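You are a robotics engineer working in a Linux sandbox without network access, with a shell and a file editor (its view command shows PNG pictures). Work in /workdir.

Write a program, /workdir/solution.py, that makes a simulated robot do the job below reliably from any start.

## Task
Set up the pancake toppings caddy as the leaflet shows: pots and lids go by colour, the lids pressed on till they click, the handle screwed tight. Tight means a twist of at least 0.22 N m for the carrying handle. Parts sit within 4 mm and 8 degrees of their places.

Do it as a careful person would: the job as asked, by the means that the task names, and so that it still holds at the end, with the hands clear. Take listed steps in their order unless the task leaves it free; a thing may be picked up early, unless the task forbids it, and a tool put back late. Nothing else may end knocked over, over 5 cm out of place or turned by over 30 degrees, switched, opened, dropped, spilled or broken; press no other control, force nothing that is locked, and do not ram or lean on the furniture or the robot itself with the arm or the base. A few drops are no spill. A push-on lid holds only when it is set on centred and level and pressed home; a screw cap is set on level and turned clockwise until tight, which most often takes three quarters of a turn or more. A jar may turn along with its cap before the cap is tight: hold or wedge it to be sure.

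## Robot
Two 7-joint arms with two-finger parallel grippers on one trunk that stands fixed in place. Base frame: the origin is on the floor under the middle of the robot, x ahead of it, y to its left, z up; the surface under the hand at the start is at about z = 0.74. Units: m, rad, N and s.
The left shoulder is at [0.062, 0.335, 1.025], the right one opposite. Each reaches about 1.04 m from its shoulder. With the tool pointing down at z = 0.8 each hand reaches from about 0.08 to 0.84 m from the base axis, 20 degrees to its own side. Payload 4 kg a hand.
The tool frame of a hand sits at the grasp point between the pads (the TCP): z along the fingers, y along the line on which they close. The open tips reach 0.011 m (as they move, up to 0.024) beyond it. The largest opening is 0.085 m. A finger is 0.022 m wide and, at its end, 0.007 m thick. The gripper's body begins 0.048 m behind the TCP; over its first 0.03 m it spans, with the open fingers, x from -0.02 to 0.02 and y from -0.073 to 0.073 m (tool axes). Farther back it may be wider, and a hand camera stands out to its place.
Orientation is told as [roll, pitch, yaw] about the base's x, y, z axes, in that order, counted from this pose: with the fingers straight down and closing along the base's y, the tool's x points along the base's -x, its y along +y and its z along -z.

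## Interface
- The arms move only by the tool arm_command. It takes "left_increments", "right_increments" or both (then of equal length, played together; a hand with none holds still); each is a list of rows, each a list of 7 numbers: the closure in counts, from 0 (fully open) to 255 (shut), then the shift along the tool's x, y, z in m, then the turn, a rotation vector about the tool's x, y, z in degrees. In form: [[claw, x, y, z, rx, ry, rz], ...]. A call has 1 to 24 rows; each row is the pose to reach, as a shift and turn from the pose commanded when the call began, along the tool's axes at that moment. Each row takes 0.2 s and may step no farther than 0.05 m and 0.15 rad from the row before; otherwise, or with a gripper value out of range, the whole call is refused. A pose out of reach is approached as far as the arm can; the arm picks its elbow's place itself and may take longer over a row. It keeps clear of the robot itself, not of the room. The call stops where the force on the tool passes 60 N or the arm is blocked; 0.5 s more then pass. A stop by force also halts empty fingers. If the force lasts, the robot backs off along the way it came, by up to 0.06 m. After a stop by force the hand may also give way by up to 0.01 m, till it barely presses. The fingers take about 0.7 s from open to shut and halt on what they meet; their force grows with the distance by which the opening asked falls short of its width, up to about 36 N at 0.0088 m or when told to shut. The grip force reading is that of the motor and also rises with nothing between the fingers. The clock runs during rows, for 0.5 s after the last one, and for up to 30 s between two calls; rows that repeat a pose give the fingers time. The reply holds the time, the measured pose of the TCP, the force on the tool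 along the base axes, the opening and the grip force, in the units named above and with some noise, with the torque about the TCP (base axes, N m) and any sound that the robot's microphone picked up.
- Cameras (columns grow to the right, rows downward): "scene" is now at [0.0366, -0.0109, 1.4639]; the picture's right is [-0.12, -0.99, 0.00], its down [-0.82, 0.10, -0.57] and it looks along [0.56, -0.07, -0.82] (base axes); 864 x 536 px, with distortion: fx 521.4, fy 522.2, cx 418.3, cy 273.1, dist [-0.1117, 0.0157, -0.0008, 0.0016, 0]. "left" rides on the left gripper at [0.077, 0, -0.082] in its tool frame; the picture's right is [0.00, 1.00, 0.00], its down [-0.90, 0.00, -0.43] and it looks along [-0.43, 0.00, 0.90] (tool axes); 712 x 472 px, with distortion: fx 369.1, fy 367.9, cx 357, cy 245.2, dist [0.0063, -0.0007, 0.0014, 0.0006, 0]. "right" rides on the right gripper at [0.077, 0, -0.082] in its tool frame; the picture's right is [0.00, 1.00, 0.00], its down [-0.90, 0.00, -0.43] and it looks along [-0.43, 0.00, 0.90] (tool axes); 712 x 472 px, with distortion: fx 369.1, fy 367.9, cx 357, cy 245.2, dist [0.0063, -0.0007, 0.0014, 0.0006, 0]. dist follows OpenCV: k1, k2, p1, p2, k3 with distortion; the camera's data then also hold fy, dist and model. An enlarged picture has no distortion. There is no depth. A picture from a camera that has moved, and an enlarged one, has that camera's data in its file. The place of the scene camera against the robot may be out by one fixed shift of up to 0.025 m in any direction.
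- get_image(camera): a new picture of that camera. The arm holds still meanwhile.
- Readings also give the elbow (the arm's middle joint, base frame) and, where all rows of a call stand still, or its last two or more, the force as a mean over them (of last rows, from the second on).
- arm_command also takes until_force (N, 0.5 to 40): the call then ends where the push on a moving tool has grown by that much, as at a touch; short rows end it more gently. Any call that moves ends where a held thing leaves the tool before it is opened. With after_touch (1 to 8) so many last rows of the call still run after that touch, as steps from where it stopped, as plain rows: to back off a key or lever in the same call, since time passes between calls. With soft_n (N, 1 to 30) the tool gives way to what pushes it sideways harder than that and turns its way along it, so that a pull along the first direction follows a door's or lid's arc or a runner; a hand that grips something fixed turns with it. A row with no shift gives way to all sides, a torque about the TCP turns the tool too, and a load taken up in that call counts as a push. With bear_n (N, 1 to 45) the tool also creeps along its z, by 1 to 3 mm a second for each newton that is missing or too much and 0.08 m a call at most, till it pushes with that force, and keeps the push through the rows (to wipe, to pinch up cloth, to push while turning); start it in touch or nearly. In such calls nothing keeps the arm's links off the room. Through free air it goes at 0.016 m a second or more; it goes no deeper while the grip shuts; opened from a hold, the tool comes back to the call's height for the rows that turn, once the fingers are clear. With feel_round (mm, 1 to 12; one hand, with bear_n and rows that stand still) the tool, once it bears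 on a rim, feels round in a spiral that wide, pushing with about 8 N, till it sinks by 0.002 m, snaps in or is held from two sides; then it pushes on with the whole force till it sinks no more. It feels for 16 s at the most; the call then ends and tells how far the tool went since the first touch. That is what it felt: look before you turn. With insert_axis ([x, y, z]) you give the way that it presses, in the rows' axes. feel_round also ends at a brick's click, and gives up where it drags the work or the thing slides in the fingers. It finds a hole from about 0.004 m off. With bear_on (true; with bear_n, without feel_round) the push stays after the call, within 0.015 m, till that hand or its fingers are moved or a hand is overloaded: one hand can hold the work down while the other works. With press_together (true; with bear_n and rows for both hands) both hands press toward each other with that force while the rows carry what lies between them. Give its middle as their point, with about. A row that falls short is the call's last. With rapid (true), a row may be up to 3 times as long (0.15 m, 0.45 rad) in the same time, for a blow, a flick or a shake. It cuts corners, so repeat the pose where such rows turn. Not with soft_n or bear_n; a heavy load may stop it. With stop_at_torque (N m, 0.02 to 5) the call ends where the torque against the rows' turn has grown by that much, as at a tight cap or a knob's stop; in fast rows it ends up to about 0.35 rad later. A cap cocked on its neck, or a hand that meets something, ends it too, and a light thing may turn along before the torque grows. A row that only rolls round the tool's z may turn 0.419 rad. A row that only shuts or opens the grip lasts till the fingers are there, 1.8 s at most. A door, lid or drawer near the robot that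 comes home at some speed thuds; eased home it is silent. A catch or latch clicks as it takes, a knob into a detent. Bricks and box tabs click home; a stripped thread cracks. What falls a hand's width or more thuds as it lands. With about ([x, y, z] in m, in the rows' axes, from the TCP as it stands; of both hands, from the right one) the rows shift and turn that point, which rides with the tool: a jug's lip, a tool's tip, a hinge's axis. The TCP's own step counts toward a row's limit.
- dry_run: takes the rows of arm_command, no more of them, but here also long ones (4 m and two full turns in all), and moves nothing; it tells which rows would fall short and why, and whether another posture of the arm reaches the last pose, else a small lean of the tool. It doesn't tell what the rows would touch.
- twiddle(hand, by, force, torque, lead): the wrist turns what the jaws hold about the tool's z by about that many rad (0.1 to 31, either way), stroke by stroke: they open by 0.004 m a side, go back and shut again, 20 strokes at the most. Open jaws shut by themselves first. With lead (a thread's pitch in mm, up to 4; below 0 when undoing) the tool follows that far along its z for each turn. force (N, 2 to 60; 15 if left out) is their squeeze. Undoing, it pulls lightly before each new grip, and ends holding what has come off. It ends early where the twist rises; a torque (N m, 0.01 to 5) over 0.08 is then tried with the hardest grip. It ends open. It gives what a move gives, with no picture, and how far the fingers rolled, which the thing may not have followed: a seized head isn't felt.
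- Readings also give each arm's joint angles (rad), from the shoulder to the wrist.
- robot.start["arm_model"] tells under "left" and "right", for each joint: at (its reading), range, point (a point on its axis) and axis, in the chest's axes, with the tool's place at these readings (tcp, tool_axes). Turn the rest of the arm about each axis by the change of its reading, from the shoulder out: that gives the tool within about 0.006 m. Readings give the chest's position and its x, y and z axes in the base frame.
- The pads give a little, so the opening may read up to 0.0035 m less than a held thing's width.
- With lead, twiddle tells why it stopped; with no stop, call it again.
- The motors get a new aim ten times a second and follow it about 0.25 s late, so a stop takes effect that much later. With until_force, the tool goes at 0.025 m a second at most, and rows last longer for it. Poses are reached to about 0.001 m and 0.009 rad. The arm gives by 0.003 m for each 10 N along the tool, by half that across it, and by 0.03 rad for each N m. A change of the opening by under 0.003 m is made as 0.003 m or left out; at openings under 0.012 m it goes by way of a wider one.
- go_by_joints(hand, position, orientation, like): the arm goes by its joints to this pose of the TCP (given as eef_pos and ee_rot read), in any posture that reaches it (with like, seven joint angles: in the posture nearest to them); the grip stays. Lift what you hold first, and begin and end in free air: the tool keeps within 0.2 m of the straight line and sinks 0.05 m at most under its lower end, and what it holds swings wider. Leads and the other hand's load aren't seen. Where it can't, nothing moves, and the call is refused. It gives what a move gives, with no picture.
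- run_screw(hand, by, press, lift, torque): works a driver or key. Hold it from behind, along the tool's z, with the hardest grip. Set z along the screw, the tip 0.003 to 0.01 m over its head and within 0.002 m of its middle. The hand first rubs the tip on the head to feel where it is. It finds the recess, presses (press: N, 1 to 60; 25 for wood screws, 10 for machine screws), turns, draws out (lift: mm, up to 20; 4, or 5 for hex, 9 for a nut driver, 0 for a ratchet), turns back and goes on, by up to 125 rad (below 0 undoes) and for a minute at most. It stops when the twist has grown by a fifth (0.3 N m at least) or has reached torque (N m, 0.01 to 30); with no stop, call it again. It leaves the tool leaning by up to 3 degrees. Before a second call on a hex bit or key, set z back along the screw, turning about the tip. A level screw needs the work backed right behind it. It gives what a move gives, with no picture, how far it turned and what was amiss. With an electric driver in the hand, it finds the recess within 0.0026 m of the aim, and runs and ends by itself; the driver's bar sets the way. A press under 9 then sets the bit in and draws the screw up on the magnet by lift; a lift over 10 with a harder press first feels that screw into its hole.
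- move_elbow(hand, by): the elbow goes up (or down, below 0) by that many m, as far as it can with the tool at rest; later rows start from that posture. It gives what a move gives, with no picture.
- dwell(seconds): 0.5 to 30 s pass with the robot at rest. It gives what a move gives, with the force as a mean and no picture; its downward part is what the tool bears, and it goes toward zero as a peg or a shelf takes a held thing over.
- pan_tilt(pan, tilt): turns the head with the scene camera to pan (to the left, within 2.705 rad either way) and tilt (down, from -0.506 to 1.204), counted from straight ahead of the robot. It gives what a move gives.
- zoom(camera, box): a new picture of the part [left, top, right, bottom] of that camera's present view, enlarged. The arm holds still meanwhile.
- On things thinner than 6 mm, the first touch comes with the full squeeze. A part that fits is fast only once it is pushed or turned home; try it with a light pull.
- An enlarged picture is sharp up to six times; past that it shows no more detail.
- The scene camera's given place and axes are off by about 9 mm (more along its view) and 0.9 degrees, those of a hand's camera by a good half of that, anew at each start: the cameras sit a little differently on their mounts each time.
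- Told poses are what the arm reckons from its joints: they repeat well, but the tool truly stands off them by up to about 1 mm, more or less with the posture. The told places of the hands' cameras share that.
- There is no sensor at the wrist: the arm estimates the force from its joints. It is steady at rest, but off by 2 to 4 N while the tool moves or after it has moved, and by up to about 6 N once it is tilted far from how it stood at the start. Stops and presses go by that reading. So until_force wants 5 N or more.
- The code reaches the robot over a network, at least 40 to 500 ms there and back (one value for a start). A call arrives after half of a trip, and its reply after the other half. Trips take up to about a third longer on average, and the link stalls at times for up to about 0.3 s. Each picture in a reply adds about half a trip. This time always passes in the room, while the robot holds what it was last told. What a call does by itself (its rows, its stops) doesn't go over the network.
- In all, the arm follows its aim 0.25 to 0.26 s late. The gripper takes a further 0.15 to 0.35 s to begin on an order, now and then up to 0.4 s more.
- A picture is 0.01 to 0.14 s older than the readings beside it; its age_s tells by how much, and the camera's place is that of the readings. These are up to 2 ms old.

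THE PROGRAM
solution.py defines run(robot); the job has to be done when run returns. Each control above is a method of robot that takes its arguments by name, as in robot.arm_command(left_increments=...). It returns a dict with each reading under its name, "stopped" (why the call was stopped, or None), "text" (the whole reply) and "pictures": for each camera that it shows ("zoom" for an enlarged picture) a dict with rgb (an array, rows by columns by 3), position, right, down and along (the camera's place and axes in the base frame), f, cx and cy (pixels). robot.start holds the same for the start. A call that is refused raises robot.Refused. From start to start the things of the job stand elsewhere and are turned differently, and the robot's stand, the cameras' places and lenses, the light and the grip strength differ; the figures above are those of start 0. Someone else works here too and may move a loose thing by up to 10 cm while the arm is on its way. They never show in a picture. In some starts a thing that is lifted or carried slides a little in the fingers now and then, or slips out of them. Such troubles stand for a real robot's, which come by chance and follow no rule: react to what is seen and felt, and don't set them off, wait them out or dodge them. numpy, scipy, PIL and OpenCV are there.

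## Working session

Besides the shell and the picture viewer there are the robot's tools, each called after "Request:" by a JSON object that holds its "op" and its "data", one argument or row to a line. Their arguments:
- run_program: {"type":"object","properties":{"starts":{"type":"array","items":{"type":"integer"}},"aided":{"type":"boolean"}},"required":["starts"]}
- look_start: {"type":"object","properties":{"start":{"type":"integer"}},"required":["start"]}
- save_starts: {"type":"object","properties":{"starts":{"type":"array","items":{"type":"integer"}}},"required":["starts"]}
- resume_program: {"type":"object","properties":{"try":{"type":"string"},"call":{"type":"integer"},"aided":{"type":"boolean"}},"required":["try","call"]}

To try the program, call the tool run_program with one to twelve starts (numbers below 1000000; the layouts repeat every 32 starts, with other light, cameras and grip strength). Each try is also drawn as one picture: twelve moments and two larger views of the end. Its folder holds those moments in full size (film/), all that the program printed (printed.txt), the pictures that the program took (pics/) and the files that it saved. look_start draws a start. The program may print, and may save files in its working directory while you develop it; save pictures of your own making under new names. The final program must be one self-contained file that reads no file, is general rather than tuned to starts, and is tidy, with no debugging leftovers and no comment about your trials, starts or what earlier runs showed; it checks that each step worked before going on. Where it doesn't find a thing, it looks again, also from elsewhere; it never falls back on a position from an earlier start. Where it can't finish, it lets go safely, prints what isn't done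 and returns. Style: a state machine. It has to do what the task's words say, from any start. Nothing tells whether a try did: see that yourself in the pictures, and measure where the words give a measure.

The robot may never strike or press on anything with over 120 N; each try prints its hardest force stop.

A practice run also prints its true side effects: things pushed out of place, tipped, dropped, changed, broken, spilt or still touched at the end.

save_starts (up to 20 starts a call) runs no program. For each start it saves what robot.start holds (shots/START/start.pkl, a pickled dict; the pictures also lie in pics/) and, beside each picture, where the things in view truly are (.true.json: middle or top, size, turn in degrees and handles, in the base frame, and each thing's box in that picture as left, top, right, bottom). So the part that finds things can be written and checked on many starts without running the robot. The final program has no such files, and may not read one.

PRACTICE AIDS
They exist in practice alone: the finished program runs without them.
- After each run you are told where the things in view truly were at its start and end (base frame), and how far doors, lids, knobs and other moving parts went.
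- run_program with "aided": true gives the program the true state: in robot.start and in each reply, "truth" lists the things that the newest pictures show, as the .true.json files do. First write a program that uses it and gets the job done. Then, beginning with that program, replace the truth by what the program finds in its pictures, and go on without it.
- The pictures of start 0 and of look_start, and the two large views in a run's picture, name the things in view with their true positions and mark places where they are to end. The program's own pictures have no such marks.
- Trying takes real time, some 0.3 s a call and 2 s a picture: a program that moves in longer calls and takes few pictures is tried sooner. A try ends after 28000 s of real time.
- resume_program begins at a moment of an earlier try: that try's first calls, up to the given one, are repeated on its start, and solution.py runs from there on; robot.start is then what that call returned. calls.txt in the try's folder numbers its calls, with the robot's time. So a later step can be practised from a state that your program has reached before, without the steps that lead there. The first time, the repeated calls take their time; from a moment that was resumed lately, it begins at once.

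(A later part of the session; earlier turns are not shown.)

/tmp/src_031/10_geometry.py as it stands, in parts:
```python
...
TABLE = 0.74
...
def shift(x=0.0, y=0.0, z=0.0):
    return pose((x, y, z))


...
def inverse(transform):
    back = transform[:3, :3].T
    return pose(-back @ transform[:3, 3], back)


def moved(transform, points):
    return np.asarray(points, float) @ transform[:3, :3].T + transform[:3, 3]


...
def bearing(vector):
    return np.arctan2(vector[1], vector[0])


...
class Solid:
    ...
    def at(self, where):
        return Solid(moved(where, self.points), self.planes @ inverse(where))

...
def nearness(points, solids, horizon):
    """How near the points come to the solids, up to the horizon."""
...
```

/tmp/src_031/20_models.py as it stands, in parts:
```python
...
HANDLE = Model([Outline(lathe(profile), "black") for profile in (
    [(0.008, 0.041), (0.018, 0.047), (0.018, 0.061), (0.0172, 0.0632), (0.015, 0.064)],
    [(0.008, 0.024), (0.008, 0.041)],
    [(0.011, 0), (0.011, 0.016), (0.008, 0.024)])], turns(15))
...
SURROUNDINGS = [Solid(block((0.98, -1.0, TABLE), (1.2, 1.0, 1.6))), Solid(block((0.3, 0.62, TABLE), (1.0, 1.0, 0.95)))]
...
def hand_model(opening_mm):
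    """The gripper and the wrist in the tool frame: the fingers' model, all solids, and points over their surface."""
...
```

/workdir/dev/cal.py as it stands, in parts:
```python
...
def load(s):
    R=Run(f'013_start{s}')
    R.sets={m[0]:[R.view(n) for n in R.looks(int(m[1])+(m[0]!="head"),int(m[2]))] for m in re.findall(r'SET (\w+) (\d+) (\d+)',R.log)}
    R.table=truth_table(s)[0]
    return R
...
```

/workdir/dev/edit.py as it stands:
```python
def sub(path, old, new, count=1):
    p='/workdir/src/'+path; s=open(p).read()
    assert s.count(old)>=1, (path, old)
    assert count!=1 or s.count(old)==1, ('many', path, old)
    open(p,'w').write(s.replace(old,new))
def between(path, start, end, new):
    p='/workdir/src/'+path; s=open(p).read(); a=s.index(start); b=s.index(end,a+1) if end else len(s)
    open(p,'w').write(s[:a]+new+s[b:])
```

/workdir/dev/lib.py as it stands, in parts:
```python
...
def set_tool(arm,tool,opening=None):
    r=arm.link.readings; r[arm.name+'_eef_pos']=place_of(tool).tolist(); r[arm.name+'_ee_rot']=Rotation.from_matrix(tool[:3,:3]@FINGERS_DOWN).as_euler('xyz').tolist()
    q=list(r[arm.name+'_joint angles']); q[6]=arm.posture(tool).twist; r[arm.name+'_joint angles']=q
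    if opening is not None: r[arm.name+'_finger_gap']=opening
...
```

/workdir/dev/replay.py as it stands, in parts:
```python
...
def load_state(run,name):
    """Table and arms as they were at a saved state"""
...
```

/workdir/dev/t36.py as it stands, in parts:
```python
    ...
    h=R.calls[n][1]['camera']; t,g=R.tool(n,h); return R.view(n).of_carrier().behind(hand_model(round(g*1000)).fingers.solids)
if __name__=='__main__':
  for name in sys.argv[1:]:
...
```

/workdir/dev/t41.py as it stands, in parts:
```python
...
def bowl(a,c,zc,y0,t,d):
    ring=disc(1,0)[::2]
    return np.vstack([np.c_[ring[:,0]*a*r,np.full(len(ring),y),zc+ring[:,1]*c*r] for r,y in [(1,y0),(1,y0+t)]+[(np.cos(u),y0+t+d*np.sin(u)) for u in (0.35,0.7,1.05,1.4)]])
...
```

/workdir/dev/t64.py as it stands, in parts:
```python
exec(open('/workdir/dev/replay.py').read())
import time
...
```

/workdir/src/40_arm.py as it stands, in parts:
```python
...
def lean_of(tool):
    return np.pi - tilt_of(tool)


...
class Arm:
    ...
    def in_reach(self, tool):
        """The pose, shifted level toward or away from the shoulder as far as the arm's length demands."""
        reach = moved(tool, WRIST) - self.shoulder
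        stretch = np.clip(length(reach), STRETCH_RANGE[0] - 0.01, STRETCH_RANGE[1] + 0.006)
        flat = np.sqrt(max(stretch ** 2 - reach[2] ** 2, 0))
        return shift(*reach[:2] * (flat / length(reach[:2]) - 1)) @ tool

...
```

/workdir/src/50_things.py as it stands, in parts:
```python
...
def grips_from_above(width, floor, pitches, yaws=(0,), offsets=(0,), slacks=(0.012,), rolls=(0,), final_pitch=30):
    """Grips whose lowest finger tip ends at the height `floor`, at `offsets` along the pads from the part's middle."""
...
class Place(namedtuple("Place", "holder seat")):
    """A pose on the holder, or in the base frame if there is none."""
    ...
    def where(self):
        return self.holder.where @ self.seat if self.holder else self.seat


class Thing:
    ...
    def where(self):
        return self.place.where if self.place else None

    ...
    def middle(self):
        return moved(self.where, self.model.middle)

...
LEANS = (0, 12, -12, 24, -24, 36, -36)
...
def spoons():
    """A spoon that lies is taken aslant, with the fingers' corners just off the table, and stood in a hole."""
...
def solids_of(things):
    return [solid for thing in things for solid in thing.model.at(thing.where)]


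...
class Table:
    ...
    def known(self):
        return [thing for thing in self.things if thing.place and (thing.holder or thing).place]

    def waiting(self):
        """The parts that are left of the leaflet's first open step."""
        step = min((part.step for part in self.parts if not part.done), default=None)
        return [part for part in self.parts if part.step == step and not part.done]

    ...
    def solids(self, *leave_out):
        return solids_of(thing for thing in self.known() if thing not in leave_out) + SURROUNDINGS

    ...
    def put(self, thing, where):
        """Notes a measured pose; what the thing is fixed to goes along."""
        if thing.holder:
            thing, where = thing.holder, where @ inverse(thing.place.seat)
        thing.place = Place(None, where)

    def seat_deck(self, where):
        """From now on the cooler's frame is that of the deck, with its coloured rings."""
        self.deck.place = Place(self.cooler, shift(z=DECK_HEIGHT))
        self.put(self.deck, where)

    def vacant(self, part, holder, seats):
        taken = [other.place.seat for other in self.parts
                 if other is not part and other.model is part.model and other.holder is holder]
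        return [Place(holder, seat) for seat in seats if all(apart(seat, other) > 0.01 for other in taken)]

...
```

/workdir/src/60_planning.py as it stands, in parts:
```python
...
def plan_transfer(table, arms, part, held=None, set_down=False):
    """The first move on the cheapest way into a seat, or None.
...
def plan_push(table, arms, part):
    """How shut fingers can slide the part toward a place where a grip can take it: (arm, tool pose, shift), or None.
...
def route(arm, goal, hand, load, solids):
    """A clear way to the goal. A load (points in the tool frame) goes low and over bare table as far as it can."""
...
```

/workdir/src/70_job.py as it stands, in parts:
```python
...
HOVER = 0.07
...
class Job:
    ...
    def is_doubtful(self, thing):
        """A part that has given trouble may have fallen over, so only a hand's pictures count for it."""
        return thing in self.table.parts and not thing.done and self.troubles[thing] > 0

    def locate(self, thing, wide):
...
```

```bash
cd /workdir; python3 - <<'EOF'
exec(open('dev/edit.py').read())
sub('70_job.py','''        """A part that has given trouble may have fallen over, so only a hand's pictures count for it."""
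        return thing in self.table.parts and not thing.done and self.troubles[thing] > 0
''','''        """The handle and any part that has given trouble may lie anyhow, so only a hand's pictures count for them."""
        return thing in self.table.parts and not thing.done and (thing.model is HANDLE or self.troubles[thing] > 0)
''')
EOF
cat > dev/plansim.py <<'EOF'
"""plansim.py first_seed last_seed from_step : plays the planner through shuffled layouts"""
exec(open('/workdir/dev/replay.py').read())
import time
lay=pickle.load(open('/workdir/dev/layouts.pkl','rb'))
def free(t,th,where):
    pts=moved(where,th.model.skin)+(0,0,0.004); others=[o for o in t.known() if (o.holder or o) is not th]
    c=moved(where,th.model.middle)
    return nearness(pts,solids_of(others)+SURROUNDINGS,0.01)>0.004 and all(nearness(moved(o.where,o.model.skin),th.model.at(where),0.01)>0.002 for o in others) and 0.29<c[0]-th.model.radius*0.5 and abs(c[1])<0.52
def nudge(t,th,rng):
    for _ in range(30):
        a=rng.uniform(0,2*np.pi); r=rng.uniform(0.04,0.10); w=shift(r*np.cos(a),r*np.sin(a))@th.where
        if free(t,th,w): t.put(th,w); return
def play(seed,first,verbose=False):
    rng=np.random.default_rng(seed); s=sorted(lay)[seed%len(lay)]
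    t,arms,_=load_state(*lay[s]); notes=[]
    def seat(p,goal):
        p.place=goal; p.done=True
        if p is t.deck: t.seat_deck(goal.where)
    for p in t.parts:
        if p.step<first:
            v=t.vacant(p,t.cooler,p.seats); seat(p,v[rng.integers(len(v))] if p is t.deck else v[0])
    if seed>=len(lay):
        nudge(t,t.cooler,rng)
        if rng.random()<0.3: nudge(t,t.rack,rng)
    nudged=set()
    for it in range(40):
        parts=sorted(t.waiting(),key=lambda p:p.middle[0])
        if not parts: return s,t,'ok',notes
        if seed>=len(lay) and not parts[0].holder and parts[0] not in nudged:
            nudged.add(parts[0])
            if rng.random()<0.4: nudge(t,parts[0],rng)
        p,pl=next(((p,pl) for p in parts for pl in [plan_transfer(t,arms,p)] if pl),(parts[0],None))
        if not pl:
            p,pu=next(((p,pl) for p in parts for pl in [plan_push(t,arms,p)] if pl),(parts[0],None))
            if not pu: return s,t,'DEAD %s %s'%(p.name,np.round(p.middle*1000)),notes
            p.place=Place(None,shift(*pu[2])@p.where); notes.append('push '+p.name); continue
        a=pl.arm
        try:
            for o in arms:
                if o is not a: set_tool(o,o.home)
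            tool=p.where@pl.way@pl.grip.tool; hand=hand_model(round(1000*(pl.grip.width+pl.grip.slack))).skin
            hover=a.in_reach(shift(z=HOVER)@tool); route(a,hover,hand,np.zeros((0,3)),t.solids())
            set_tool(a,a.in_reach(shift(z=p.entry if p.middle[2]>TABLE+.04 else .025)@tool)); old=p.place; p.place=None
            goal=shift(z=p.entry if pl.goal.holder else .02)@pl.goal.where@pl.grip.tool
            route(a,goal,hand_model(round(1000*pl.grip.width)).skin,moved(inverse(pl.grip.tool),p.model.skin),t.solids()); set_tool(a,goal)
        except Trouble as e: notes.append('ROUTE %s %s'%(p.name,'load' if p.place is None else 'empty'))
        if pl.final: seat(p,pl.goal)
        else: p.place=pl.goal; notes.append('regrip '+p.name)
        if pl.final and lean_of(tool)>0.3: notes.append('lean%.0f %s'%(np.degrees(lean_of(tool)),p.name))
    return s,t,'LOOP',notes
if __name__=='__main__':
    for seed in range(int(sys.argv[1]),int(sys.argv[2])+1):
        t0=time.time(); s,t,r,notes=play(seed,int(sys.argv[3])); c=t.cooler.where
        print(seed,s,'(%.0f %.0f %.0f)'%(c[0,3]*1000,c[1,3]*1000,np.degrees(bearing(c[:,0]))),r,dict(Counter(notes)),'%.0fs'%(time.time()-t0),flush=True)
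EOF
export OMP_NUM_THREADS=1 OPENBLAS_NUM_THREADS=1; (timeout 500 python3 dev/plansim.py 0 41 7 > /tmp/o1.txt 2>&1 &  timeout 500 python3 dev/plansim.py 42 83 7 > /tmp/o2.txt 2>&1; wait); cat /tmp/o1.txt /tmp/o2.txt | wc -l;  cat /tmp/o1.txt /tmp/o2.txt | grep -v "ok {} "
```

```text
84
18 19 (571 -71 -179) DEAD spoon [745. 442. 809.] {} 6s
25 5 (582 -108 -176) DEAD spoon [716. 225. 809.] {} 6s
28 8 (618 -57 -176) DEAD spoon [733. 268. 809.] {} 6s
34 14 (591 -118 90) DEAD spoon [712. 362. 809.] {} 6s
40 20 (526 -142 -174) DEAD spoon [655. 192. 809.] {} 6s
45 4 (410 -235 -131) DEAD spoon [729. 306. 809.] {} 6s
46 5 (579 -81 -176) DEAD spoon [716. 225. 809.] {} 6s
47 6 (552 -101 9) DEAD spoon [683. 275. 809.] {} 7s
50 9 (620 -35 -96) DEAD spoon [665. 398. 809.] {} 7s
55 14 (590 -117 -90) DEAD spoon [627. 366. 809.] {} 7s
56 15 (668 -37 90) DEAD spoon [702. 442. 809.] {} 6s
58 17 (508 -24 -138) DEAD spoon [753. 374. 809.] {} 19s
60 19 (613 -64 1) DEAD spoon [745. 442. 809.] {'regrip spoon': 1} 10s
61 20 (570 -131 6) DEAD spoon [690. 281. 809.] {} 6s
62 21 (559 -93 -3) DEAD spoon [699. 316. 809.] {} 6s
63 0 (594 -49 0) DEAD spoon [740. 376. 809.] {} 6s
65 3 (518 -38 78) DEAD spoon [815. 407. 809.] {} 18s
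68 6 (597 -99 9) DEAD spoon [733. 279. 809.] {} 6s
76 14 (634 -86 -90) DEAD spoon [711. 312. 809.] {} 9s
78 16 (637 17 -177) DEAD spoon [726. 386. 809.] {} 5s
79 17 (554 55 42) DEAD spoon [767. 439. 809.] {} 16s
81 19 (593 21 1) ok {'regrip spoon': 1} 6s
82 20 (592 -94 -174) DEAD spoon [690. 281. 809.] {} 5s
83 21 (635 16 177) DEAD spoon [732. 406. 809.] {} 5s
```

```bash
cd /workdir; python3 - <<'EOF'
exec(open('dev/edit.py').read())
between('50_things.py','def spoons():','    for pitch, height in ((35','''def spoons():
    """Standing, a spoon is taken with the bowl flat between the pads, or with the hand leaned clear of the bowl.

    One that lies is taken aslant, with the fingers' corners just off the table, and stood in a hole.
    """
    square = grips_from_above(0.011, 0.061, LEANS[:5], (0, 180), slacks=(0.018,))
    skew = grips_from_above(0.011, 0.061, [0], (20, -20, 160, 200), slacks=(0.018,))
    skew += grips_from_above(0.011, 0.061, [-30], range(0, 360, 45), slacks=(0.026,))
    grips = square + [grip._replace(cost=1.5) for grip in skew]
''')
EOF
export OMP_NUM_THREADS=1 OPENBLAS_NUM_THREADS=1; (timeout 560 python3 dev/plansim.py 18 62 7 > /tmp/o1.txt 2>&1 &  timeout 560 python3 dev/plansim.py 63 110 7 > /tmp/o2.txt 2>&1; wait); cat /tmp/o1.txt /tmp/o2.txt | wc -l;  cat /tmp/o1.txt /tmp/o2.txt | grep -v "ok {} "
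```

```text
93
18 19 (571 -71 -179) ok {'lean24 spoon': 1} 3s
25 5 (582 -108 -176) ok {'regrip spoon': 1, 'lean24 spoon': 1} 8s
28 8 (618 -57 -176) ok {'regrip spoon': 1, 'lean24 spoon': 1} 8s
34 14 (591 -118 90) ok {'lean30 spoon': 1} 8s
40 20 (526 -142 -174) ok {'lean24 spoon': 1} 3s
45 4 (410 -235 -131) ok {'lean24 spoon': 1} 3s
46 5 (579 -81 -176) ok {'regrip spoon': 1, 'lean24 spoon': 1} 7s
47 6 (552 -101 9) ok {'lean24 spoon': 1} 3s
50 9 (620 -35 -96) ok {'lean24 spoon': 1} 3s
55 14 (590 -117 -90) ok {'lean30 spoon': 1} 8s
56 15 (668 -37 90) DEAD spoon [702. 442. 809.] {} 7s
58 17 (508 -24 -138) ok {'regrip spoon': 1, 'lean24 spoon': 1} 10s
60 19 (613 -64 1) ok {'regrip spoon': 2, 'lean24 spoon': 1} 14s
61 20 (570 -131 6) ok {'lean24 spoon': 1} 3s
62 21 (559 -93 -3) ok {'lean24 spoon': 1} 3s
63 0 (594 -49 0) ok {'regrip spoon': 1, 'lean24 spoon': 1} 9s
65 3 (518 -38 78) ok {'regrip spoon': 4} 27s
68 6 (597 -99 9) ok {'lean24 spoon': 1} 3s
76 14 (634 -86 -90) ok {'lean24 spoon': 1, 'regrip spoon': 1, 'lean30 spoon': 1} 13s
78 16 (637 17 -177) ok {'lean24 spoon': 1} 3s
79 17 (554 55 42) ok {'regrip spoon': 4} 24s
81 19 (593 21 1) ok {'regrip spoon': 1} 8s
82 20 (592 -94 -174) ok {'lean24 spoon': 1} 3s
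83 21 (635 16 177) ok {'lean24 spoon': 1} 3s
84 0 (611 -96 -180) ok {'lean24 spoon': 2} 3s
88 5 (505 -185 -176) ok {'regrip spoon': 1, 'lean24 spoon': 1} 8s
89 6 (561 -117 -171) ok {'lean24 spoon': 1} 3s
91 8 (629 -48 -176) ok {'regrip spoon': 1, 'lean24 spoon': 1} 8s
98 15 (596 -83 90) ok {'lean24 spoon': 1} 3s
100 17 (421 -20 -138) ok {'lean24 spoon': 1} 3s
105 0 (588 -49 0) ok {'regrip spoon': 1, 'lean24 spoon': 1} 9s
109 5 (575 -179 -176) DEAD spoon [716. 225. 809.] {'lean24 spoon': 1} 13s
```

```bash
cd /workdir; ls; wc -l src/*; cat dev/build.sh; ls runs 2>/dev/null | tail -5; ls -d */ 
```

```text
dev
pics
runs
shots
solution.py
src
start0
    18 src/00_head.py
   164 src/10_geometry.py
   142 src/20_models.py
   460 src/30_vision.py
   228 src/40_arm.py
   442 src/50_things.py
   241 src/60_planning.py
   496 src/70_job.py
  2191 total
#!/bin/bash
# build.sh [extra files...]  -> solution.py
cd /workdir; cat src/*.py "$@" > solution.py; python3 -c "import ast;ast.parse(open('/workdir/solution.py').read())"
031_start21
032_start16
032_start18
032_start19
032_start21
dev/
pics/
runs/
shots/
src/
start0/
```

```bash
cd /workdir; cat src/00_head.py src/10_geometry.py src/20_models.py
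```

```text
"""Sets up the pancake toppings caddy in the leaflet's order.

Two ice packs go into the cooler, the deck goes on top and the handle is screwed onto the post;
then come the pots and their lids, by colour, and last the four spoons. `Job` is the state machine.
"""

import contextlib
import copy
import enum
import functools
import itertools
from collections import Counter, namedtuple

import cv2
import numpy as np
from scipy.spatial import ConvexHull
from scipy.spatial.transform import Rotation

# --------------------------------------------------------------------------------------
# Geometry: a pose is a 4 x 4 matrix in metres; bodies are convex.
# --------------------------------------------------------------------------------------

TABLE = 0.74
FINGERS_DOWN = np.diag([-1.0, 1.0, -1.0])


def pose(position=(0, 0, 0), rotation=None):
    result = np.eye(4)
    result[:3, 3] = position
    if rotation is not None:
        result[:3, :3] = rotation
    return result


def shift(x=0.0, y=0.0, z=0.0):
    return pose((x, y, z))


def turn(axis, angle):
    i, j = {"x": (1, 2), "y": (2, 0), "z": (0, 1)}[axis]
    result = np.eye(4)
    result[[i, j, j, i], [i, j, i, j]] = np.cos(angle), np.cos(angle), np.sin(angle), -np.sin(angle)
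    return result


def level(position, yaw=0.0):
    return pose(position) @ turn("z", yaw)


def from_step(step):
    return pose(step[:3], Rotation.from_rotvec(step[3:]).as_matrix())


def to_step(transform):
    return np.r_[transform[:3, 3], Rotation.from_matrix(transform[:3, :3]).as_rotvec()]


def inverse(transform):
    back = transform[:3, :3].T
    return pose(-back @ transform[:3, 3], back)


def moved(transform, points):
    return np.asarray(points, float) @ transform[:3, :3].T + transform[:3, 3]


def place_of(transform):
    return transform[:3, 3]


def tilt_of(transform):
    return np.arccos(np.clip(transform[2, 2], -1, 1))


def bearing(vector):
    return np.arctan2(vector[1], vector[0])


def wrapped(angle):
    return (angle + np.pi) % (2 * np.pi) - np.pi


def length(vector):
    return float(np.linalg.norm(vector))


def apart(first, second):
    return length(place_of(first) - place_of(second))


@functools.cache
def turns(degrees):
    """Turns about z, so many degrees apart."""
    return [turn("z", angle) for angle in np.radians(np.arange(0, 360, degrees))]


def disc(radius, z, x=0.0, y=0.0):
    angles = np.linspace(0, 2 * np.pi, 48, endpoint=False)
    return np.c_[x + radius * np.cos(angles), y + radius * np.sin(angles), np.full(len(angles), z)]


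def lathe(profile, x=0.0, y=0.0):
    """A body of revolution from (radius, height) pairs."""
    return np.vstack([disc(radius, z, x, y) for radius, z in profile])


def block(low, high):
    return np.array(list(itertools.product(*zip(low, high))), float)


def panel(half_x, half_y, z):
    return block((-half_x, -half_y, z), (half_x, half_y, z))[::2]


def rounded_block(half_x, half_y, height, radius):
    directions = np.array([(np.cos(a) * np.cos(b), np.sin(a) * np.cos(b), np.sin(b))
                           for a in np.radians(np.arange(7.5, 360, 15))
                           for b in np.radians(np.arange(-82.5, 90, 15))])
    core = np.array([half_x, half_y, height / 2]) - radius
    return np.sign(directions) * core + radius * directions + (0, 0, height / 2)


class Solid:
    """A convex body, for clearance and for lines of sight."""

    def __init__(self, points, planes=None):
        if planes is None:
            hull = ConvexHull(points)
            points, planes = points[hull.vertices], np.unique(hull.equations.round(4), axis=0)
        self.points, self.planes = points, planes
        self.low, self.high = points.min(0), points.max(0)

    def at(self, where):
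        return Solid(moved(where, self.points), self.planes @ inverse(where))

    def distance(self, points, horizon):
        """How near the points come, if that is less than the horizon."""
        reach = max(horizon, 0)
        near = points[np.all((points > self.low - reach) & (points < self.high + reach), axis=1)]
        return (near @ self.planes[:, :3].T + self.planes[:, 3]).max(1).min(initial=horizon)

    def entry(self, eye, rays, margin):
        """How far each unit ray from the eye goes till it enters the body, grown by the margin; inf if it misses."""
        beside = np.linalg.norm(np.cross(rays, (self.low + self.high) / 2 - eye), axis=1)
        near = beside < length(self.high - self.low) / 2 + margin
        slopes = rays[near] @ self.planes[:, :3].T + 1e-12
        crossings = (margin - self.planes @ np.r_[eye, 1]) / slopes
        enter, leave = np.where(slopes < 0, crossings, 0).max(1), np.where(slopes > 0, crossings, 9).min(1)
        depths = np.full(len(rays), np.inf)
        depths[near] = np.where(enter < leave, enter, np.inf)
        return depths

    def hides(self, eye, points, margin=0.002):
        """Which points lie behind the body, grown by the margin, as seen from the eye."""
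        spans = np.linalg.norm(points - eye, axis=1)
        return self.entry(eye, (points - eye) / spans[:, None], margin) < spans - 3 * margin

    def skin(self, spacing):
        """Points spread over the surface."""
        clouds = [self.points]
        for a, b, c in self.points[ConvexHull(self.points).simplices]:
            count = int(max(length(a - b), length(b - c), length(c - a)) / spacing * 1.5) + 1
            i, j = np.tril_indices(count + 1)
            clouds.append(a + np.outer(count - i, b - a) / count + np.outer(j, c - a) / count)
        cloud = np.vstack(clouds)
        return cloud[np.unique(np.round(cloud / spacing), axis=0, return_index=True)[1]]


def nearness(points, solids, horizon):
    """How near the points come to the solids, up to the horizon."""
    low, high, least = points.min(0) - abs(horizon), points.max(0) + abs(horizon), horizon
    for solid in solids:
        if (solid.high > low).all() and (solid.low < high).all():
            least = solid.distance(points, least)
    return least


def clearance(points, solids, horizon):
    """The same with the table included; being flat and well known, it counts as three times as far."""
    return nearness(points, solids, min(horizon, 3 * (points[:, 2].min() - TABLE)))


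# --------------------------------------------------------------------------------------
# Models. Each has its origin in the middle of its foot, with z up.
# --------------------------------------------------------------------------------------

# A convex body whose outline shows in `colour`; it `hides` the outlines that fall within it.
# In place of a colour: an "edge" or "opening" has any colour, a "line" shows only through the opening,
# and a "rim" only to the side from which its points run anticlockwise.
Outline = namedtuple("Outline", "points colour hides", defaults=(True,))
LINES = ("opening", "line")
ANY_EDGE = (*LINES, "edge", "rim")


class Model:
    """`alike` lists the turns that leave the thing as it is.

    Its solid `bodies`, the `patches` of colour by which it is searched for, and the outlines
    that tell how it lies when it has `tumbled`, default to its outlines.
    """

    def __init__(self, outlines, alike=(np.eye(4),), bodies=None, patches=None, tumbled=None):
        self.outlines, self.alike, self.tumbled = outlines, alike, tumbled or outlines
        self.patches = patches or [outline for outline in outlines if outline.colour not in ANY_EDGE]
        self.colour = outlines[0].colour
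        self.round = len(alike) > 2
        self.solids = [Solid(body) for body in bodies or [outline.points for outline in outlines]]
        self.points = np.vstack([solid.points for solid in self.solids])
        self.middle = (self.points.min(0) + self.points.max(0)) / 2
        self.radius = np.linalg.norm(self.points - self.middle, axis=1).max()

    def skin(self):
        return np.vstack([solid.skin(0.008) for solid in self.solids])

    def at(self, where):
        return [solid.at(where) for solid in self.solids]


CORNERS = {"red": (1, -1), "green": (-1, -1), "yellow": (1, 1), "blue": (-1, 1)}
HOLES = {colour: (0.050 * x, 0.039 * y) for colour, (x, y) in CORNERS.items()}
SOCKETS = {colour: (0.095 * x, 0.039 * y) for colour, (x, y) in CORNERS.items()}
BAYS = (0.05, -0.05)
RACK_HOLES = [shift(x, 0, 0.008) for x in (0.075, 0.025, -0.025, -0.075)]

COOLER = Model(
    [Outline(rounded_block(0.115, 0.086, 0.0515, 0.005), "marble", False),
     Outline(panel(0.1065, 0.078, 0.050), "opening", False),
     Outline(disc(0.011, 0.0505), "line", False), Outline(disc(0.003, 0.086), "line", False)]
    + [Outline(panel(0.0293 + ridge, 0.0672 + ridge, 0.0185) + (x, 0, 0), "line", False)
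       for x in BAYS for ridge in (0, 0.0021)], turns(180),
    [block((x, -0.086, 0), (x + 0.010, 0.086, 0.052)) for x in (-0.115, 0.105)]
    + [block((-0.115, y, 0), (0.115, y + 0.010, 0.052)) for y in (-0.086, 0.076)]
    + [block((-0.115, -0.086, 0), (0.115, 0.086, 0.010)),
       lathe([(0.011, 0), (0.011, 0.044)]), lathe([(0.004, 0.044), (0.004, 0.086)])])
ICE_PACK = Model([Outline(rounded_block(0.0267, 0.0646, 0.016, 0.003) + (0, 0, 0.001), "ice")], turns(180),
                 [block((-0.027, -0.065, 0), (0.027, 0.065, 0.017))])
DECK_PLATE = block((-0.115, -0.086, 0.005), (0.115, 0.086, 0.013))
DECK_STUBS = [lathe([(0.014, 0.013), (0.014, 0.029)])] + [
    lathe([(0.0105, 0.013), (0.0105, 0.025)], x, y) for x, y in SOCKETS.values()]
DECK = Model(
    [Outline(DECK_PLATE, "wood", False)]
    + [Outline(disc(0.0325, 0.013, x, y), colour, False) for colour, (x, y) in HOLES.items()]
    + [Outline(stub, None) for stub in DECK_STUBS],
    bodies=[DECK_PLATE, block((-0.104, -0.075, 0), (0.104, 0.075, 0.005))] + DECK_STUBS)
HANDLE = Model([Outline(lathe(profile), "black") for profile in (
    [(0.008, 0.041), (0.018, 0.047), (0.018, 0.061), (0.0172, 0.0632), (0.015, 0.064)],
    [(0.008, 0.024), (0.008, 0.041)],
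    [(0.011, 0), (0.011, 0.016), (0.008, 0.024)])], turns(15))
POT_BODY = lathe([(0.0225, 0), (0.026, 0.0035), (0.026, 0.052)])
POTS = {colour: Model([Outline(disc(0.0259, 0.0515), colour, False)], turns(15), [POT_BODY],
                      [Outline(POT_BODY, colour, False)] + [Outline(disc(0.022, 0.049), "cream")] * (colour == "blue"),
                      [Outline(POT_BODY, colour, False), Outline(disc(0.0233, 0.0515), "rim", False)])
        for colour in CORNERS}
LID_BODIES = [lathe([(0.0287, 0), (0.0287, 0.010)]), lathe([(0.0095, 0.010), (0.0090, 0.024)])]
LID_RIMS = [Outline(disc(0.0088, 0.024), "rim", False), Outline(disc(0.0265, 0)[::-1], "rim", False)]
LIDS = {colour: Model([Outline(body, colour) for body in LID_BODIES], turns(15),
                      tumbled=[Outline(body, colour) for body in LID_BODIES] + LID_RIMS) for colour in CORNERS}
SPOON_BOWL = lathe([(np.cos(u), np.sin(u)) for u in np.linspace(0, 1.4, 5)])[::2, [0, 2, 1]] * (0.012, 0.006, 0.0175)
SPOON = Model([Outline(lathe([(0.0054, 0), (0.0054, 0.080)]), "black"),
               Outline(SPOON_BOWL + (0, -0.0022, 0.105), "edge"),
               Outline(lathe([(0.0025, 0.080), (0.0025, 0.089)]), None)])
RACK_BODIES = [block((-0.095, -0.024, 0), (0.1005, 0.024, 0.030)), block((0.1005, -0.024, 0), (0.1545, 0.024, 0.008)),
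               lathe([(0.0035, 0.008), (0.0035, 0.020)], 0.128)]
RACK = Model([Outline(body, "wood") for body in RACK_BODIES[:2]] + [Outline(RACK_BODIES[0][1::2], "opening", False)],
             bodies=RACK_BODIES)


def on_leaflet(points):
    """From (rightward, upward) on the leaflet's leaning board to its model's frame."""
    across, upward = np.array(points, float).T[:2]
    return np.c_[upward * np.sin(0.52), -across, upward * np.cos(0.52)]


LEAFLET_BOARD = on_leaflet(block((-0.212, 0), (0.212, 0.305)))
LEAFLET = Model(
    [Outline(on_leaflet(block((0.054, 0.013), (0.146, 0.082))), "wood", False),
     Outline(on_leaflet([(0.032, 0.250), (0.088, 0.233), (0.070, 0.201), (0.010, 0.223)]), "wood", False),
     Outline(on_leaflet([(-0.068, 0.248), (-0.048, 0.243), (-0.067, 0.217), (-0.083, 0.222)]), "ice", False)]
    + [Outline(on_leaflet(disc(0.013, 0, 0.100 + 0.020 * x, 0.0475 + 0.0155 * y)), colour, False)
       for colour, (x, y) in CORNERS.items()],
    bodies=[np.vstack([LEAFLET_BOARD, LEAFLET_BOARD * (1.3, 1, 0)])])

# The wall, and the end of the table where other work stands.
SURROUNDINGS = [Solid(block((0.98, -1.0, TABLE), (1.2, 1.0, 1.6))), Solid(block((0.3, 0.62, TABLE), (1.0, 1.0, 0.95)))]

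FULL_OPENING = 0.085
FINGER_HALF_WIDTH = 0.011
HAND_CAMERA = np.array([0.077, 0.0, -0.082])
WRIST = np.array([0.0, 0.0, -0.309])
HAND_BODY = [Solid(body) for body in (
    block((-0.016, -0.022, -0.095), (0.016, 0.022, -0.047)),
    lathe([(0.038, -0.092), (0.040, -0.160), (0.047, -0.200), (0.047, -0.360)]),
    block((-0.056, -0.022, -0.123), (-0.030, 0.022, -0.078)),
    block((0.060, -0.016, -0.120), (0.098, 0.016, -0.079)),
    block((0.035, -0.047, -0.182), (0.079, 0.047, -0.124)))]

Hand = namedtuple("Hand", "fingers solids skin")


def finger_reach(opening):
    """How far the finger tips stand beyond the tool point; they swing on a link."""
    return np.sqrt(0.0575 ** 2 - (opening / 2 - 0.0055) ** 2) - 0.033


@functools.cache
def hand_model(opening_mm):
    """The gripper and the wrist in the tool frame: the fingers' model, all solids, and points over their surface."""
    half, tip = opening_mm / 2000, finger_reach(opening_mm / 1000)
    linkage = [(0.0135, half, tip - 0.038), (0.0135, half + 0.014, tip - 0.036), (0.0135, half + 0.032, tip - 0.044),
               (0.0135, 0.064 + 0.2 * half, -0.062 - 0.65 * half), (0.0195, 0.006, -0.085),
               (0.0195, half + 0.002, tip - 0.058)]
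    pad = block((-FINGER_HALF_WIDTH, half, tip - 0.038), (FINGER_HALF_WIDTH, half + 0.0075, tip))
    pad_outline = block((-FINGER_HALF_WIDTH, half + 0.0002, tip - 0.038), (0.0085, half + 0.0085, tip - 0.0005))
    backing = [block((-0.009, half + 0.0075, tip - 0.038), (0.009, half + 0.0135, tip - 0.006)),
               np.array([(side * x, y, z) for x, y, z in linkage for side in (-1, 1)])]
    mirrors = ((1, 1, 1), (1, -1, 1))
    fingers = Model([Outline(body * mirror, "black" if body is pad_outline else None)
                     for mirror in mirrors for body in [pad_outline] + backing],
                    bodies=[body * mirror for mirror in mirrors for body in [pad] + backing])
    skin = [solid.skin(0.006) for solid in fingers.solids] + [solid.skin(0.012) for solid in HAND_BODY]
    return Hand(fingers, fingers.solids + HAND_BODY, np.vstack(skin))
```

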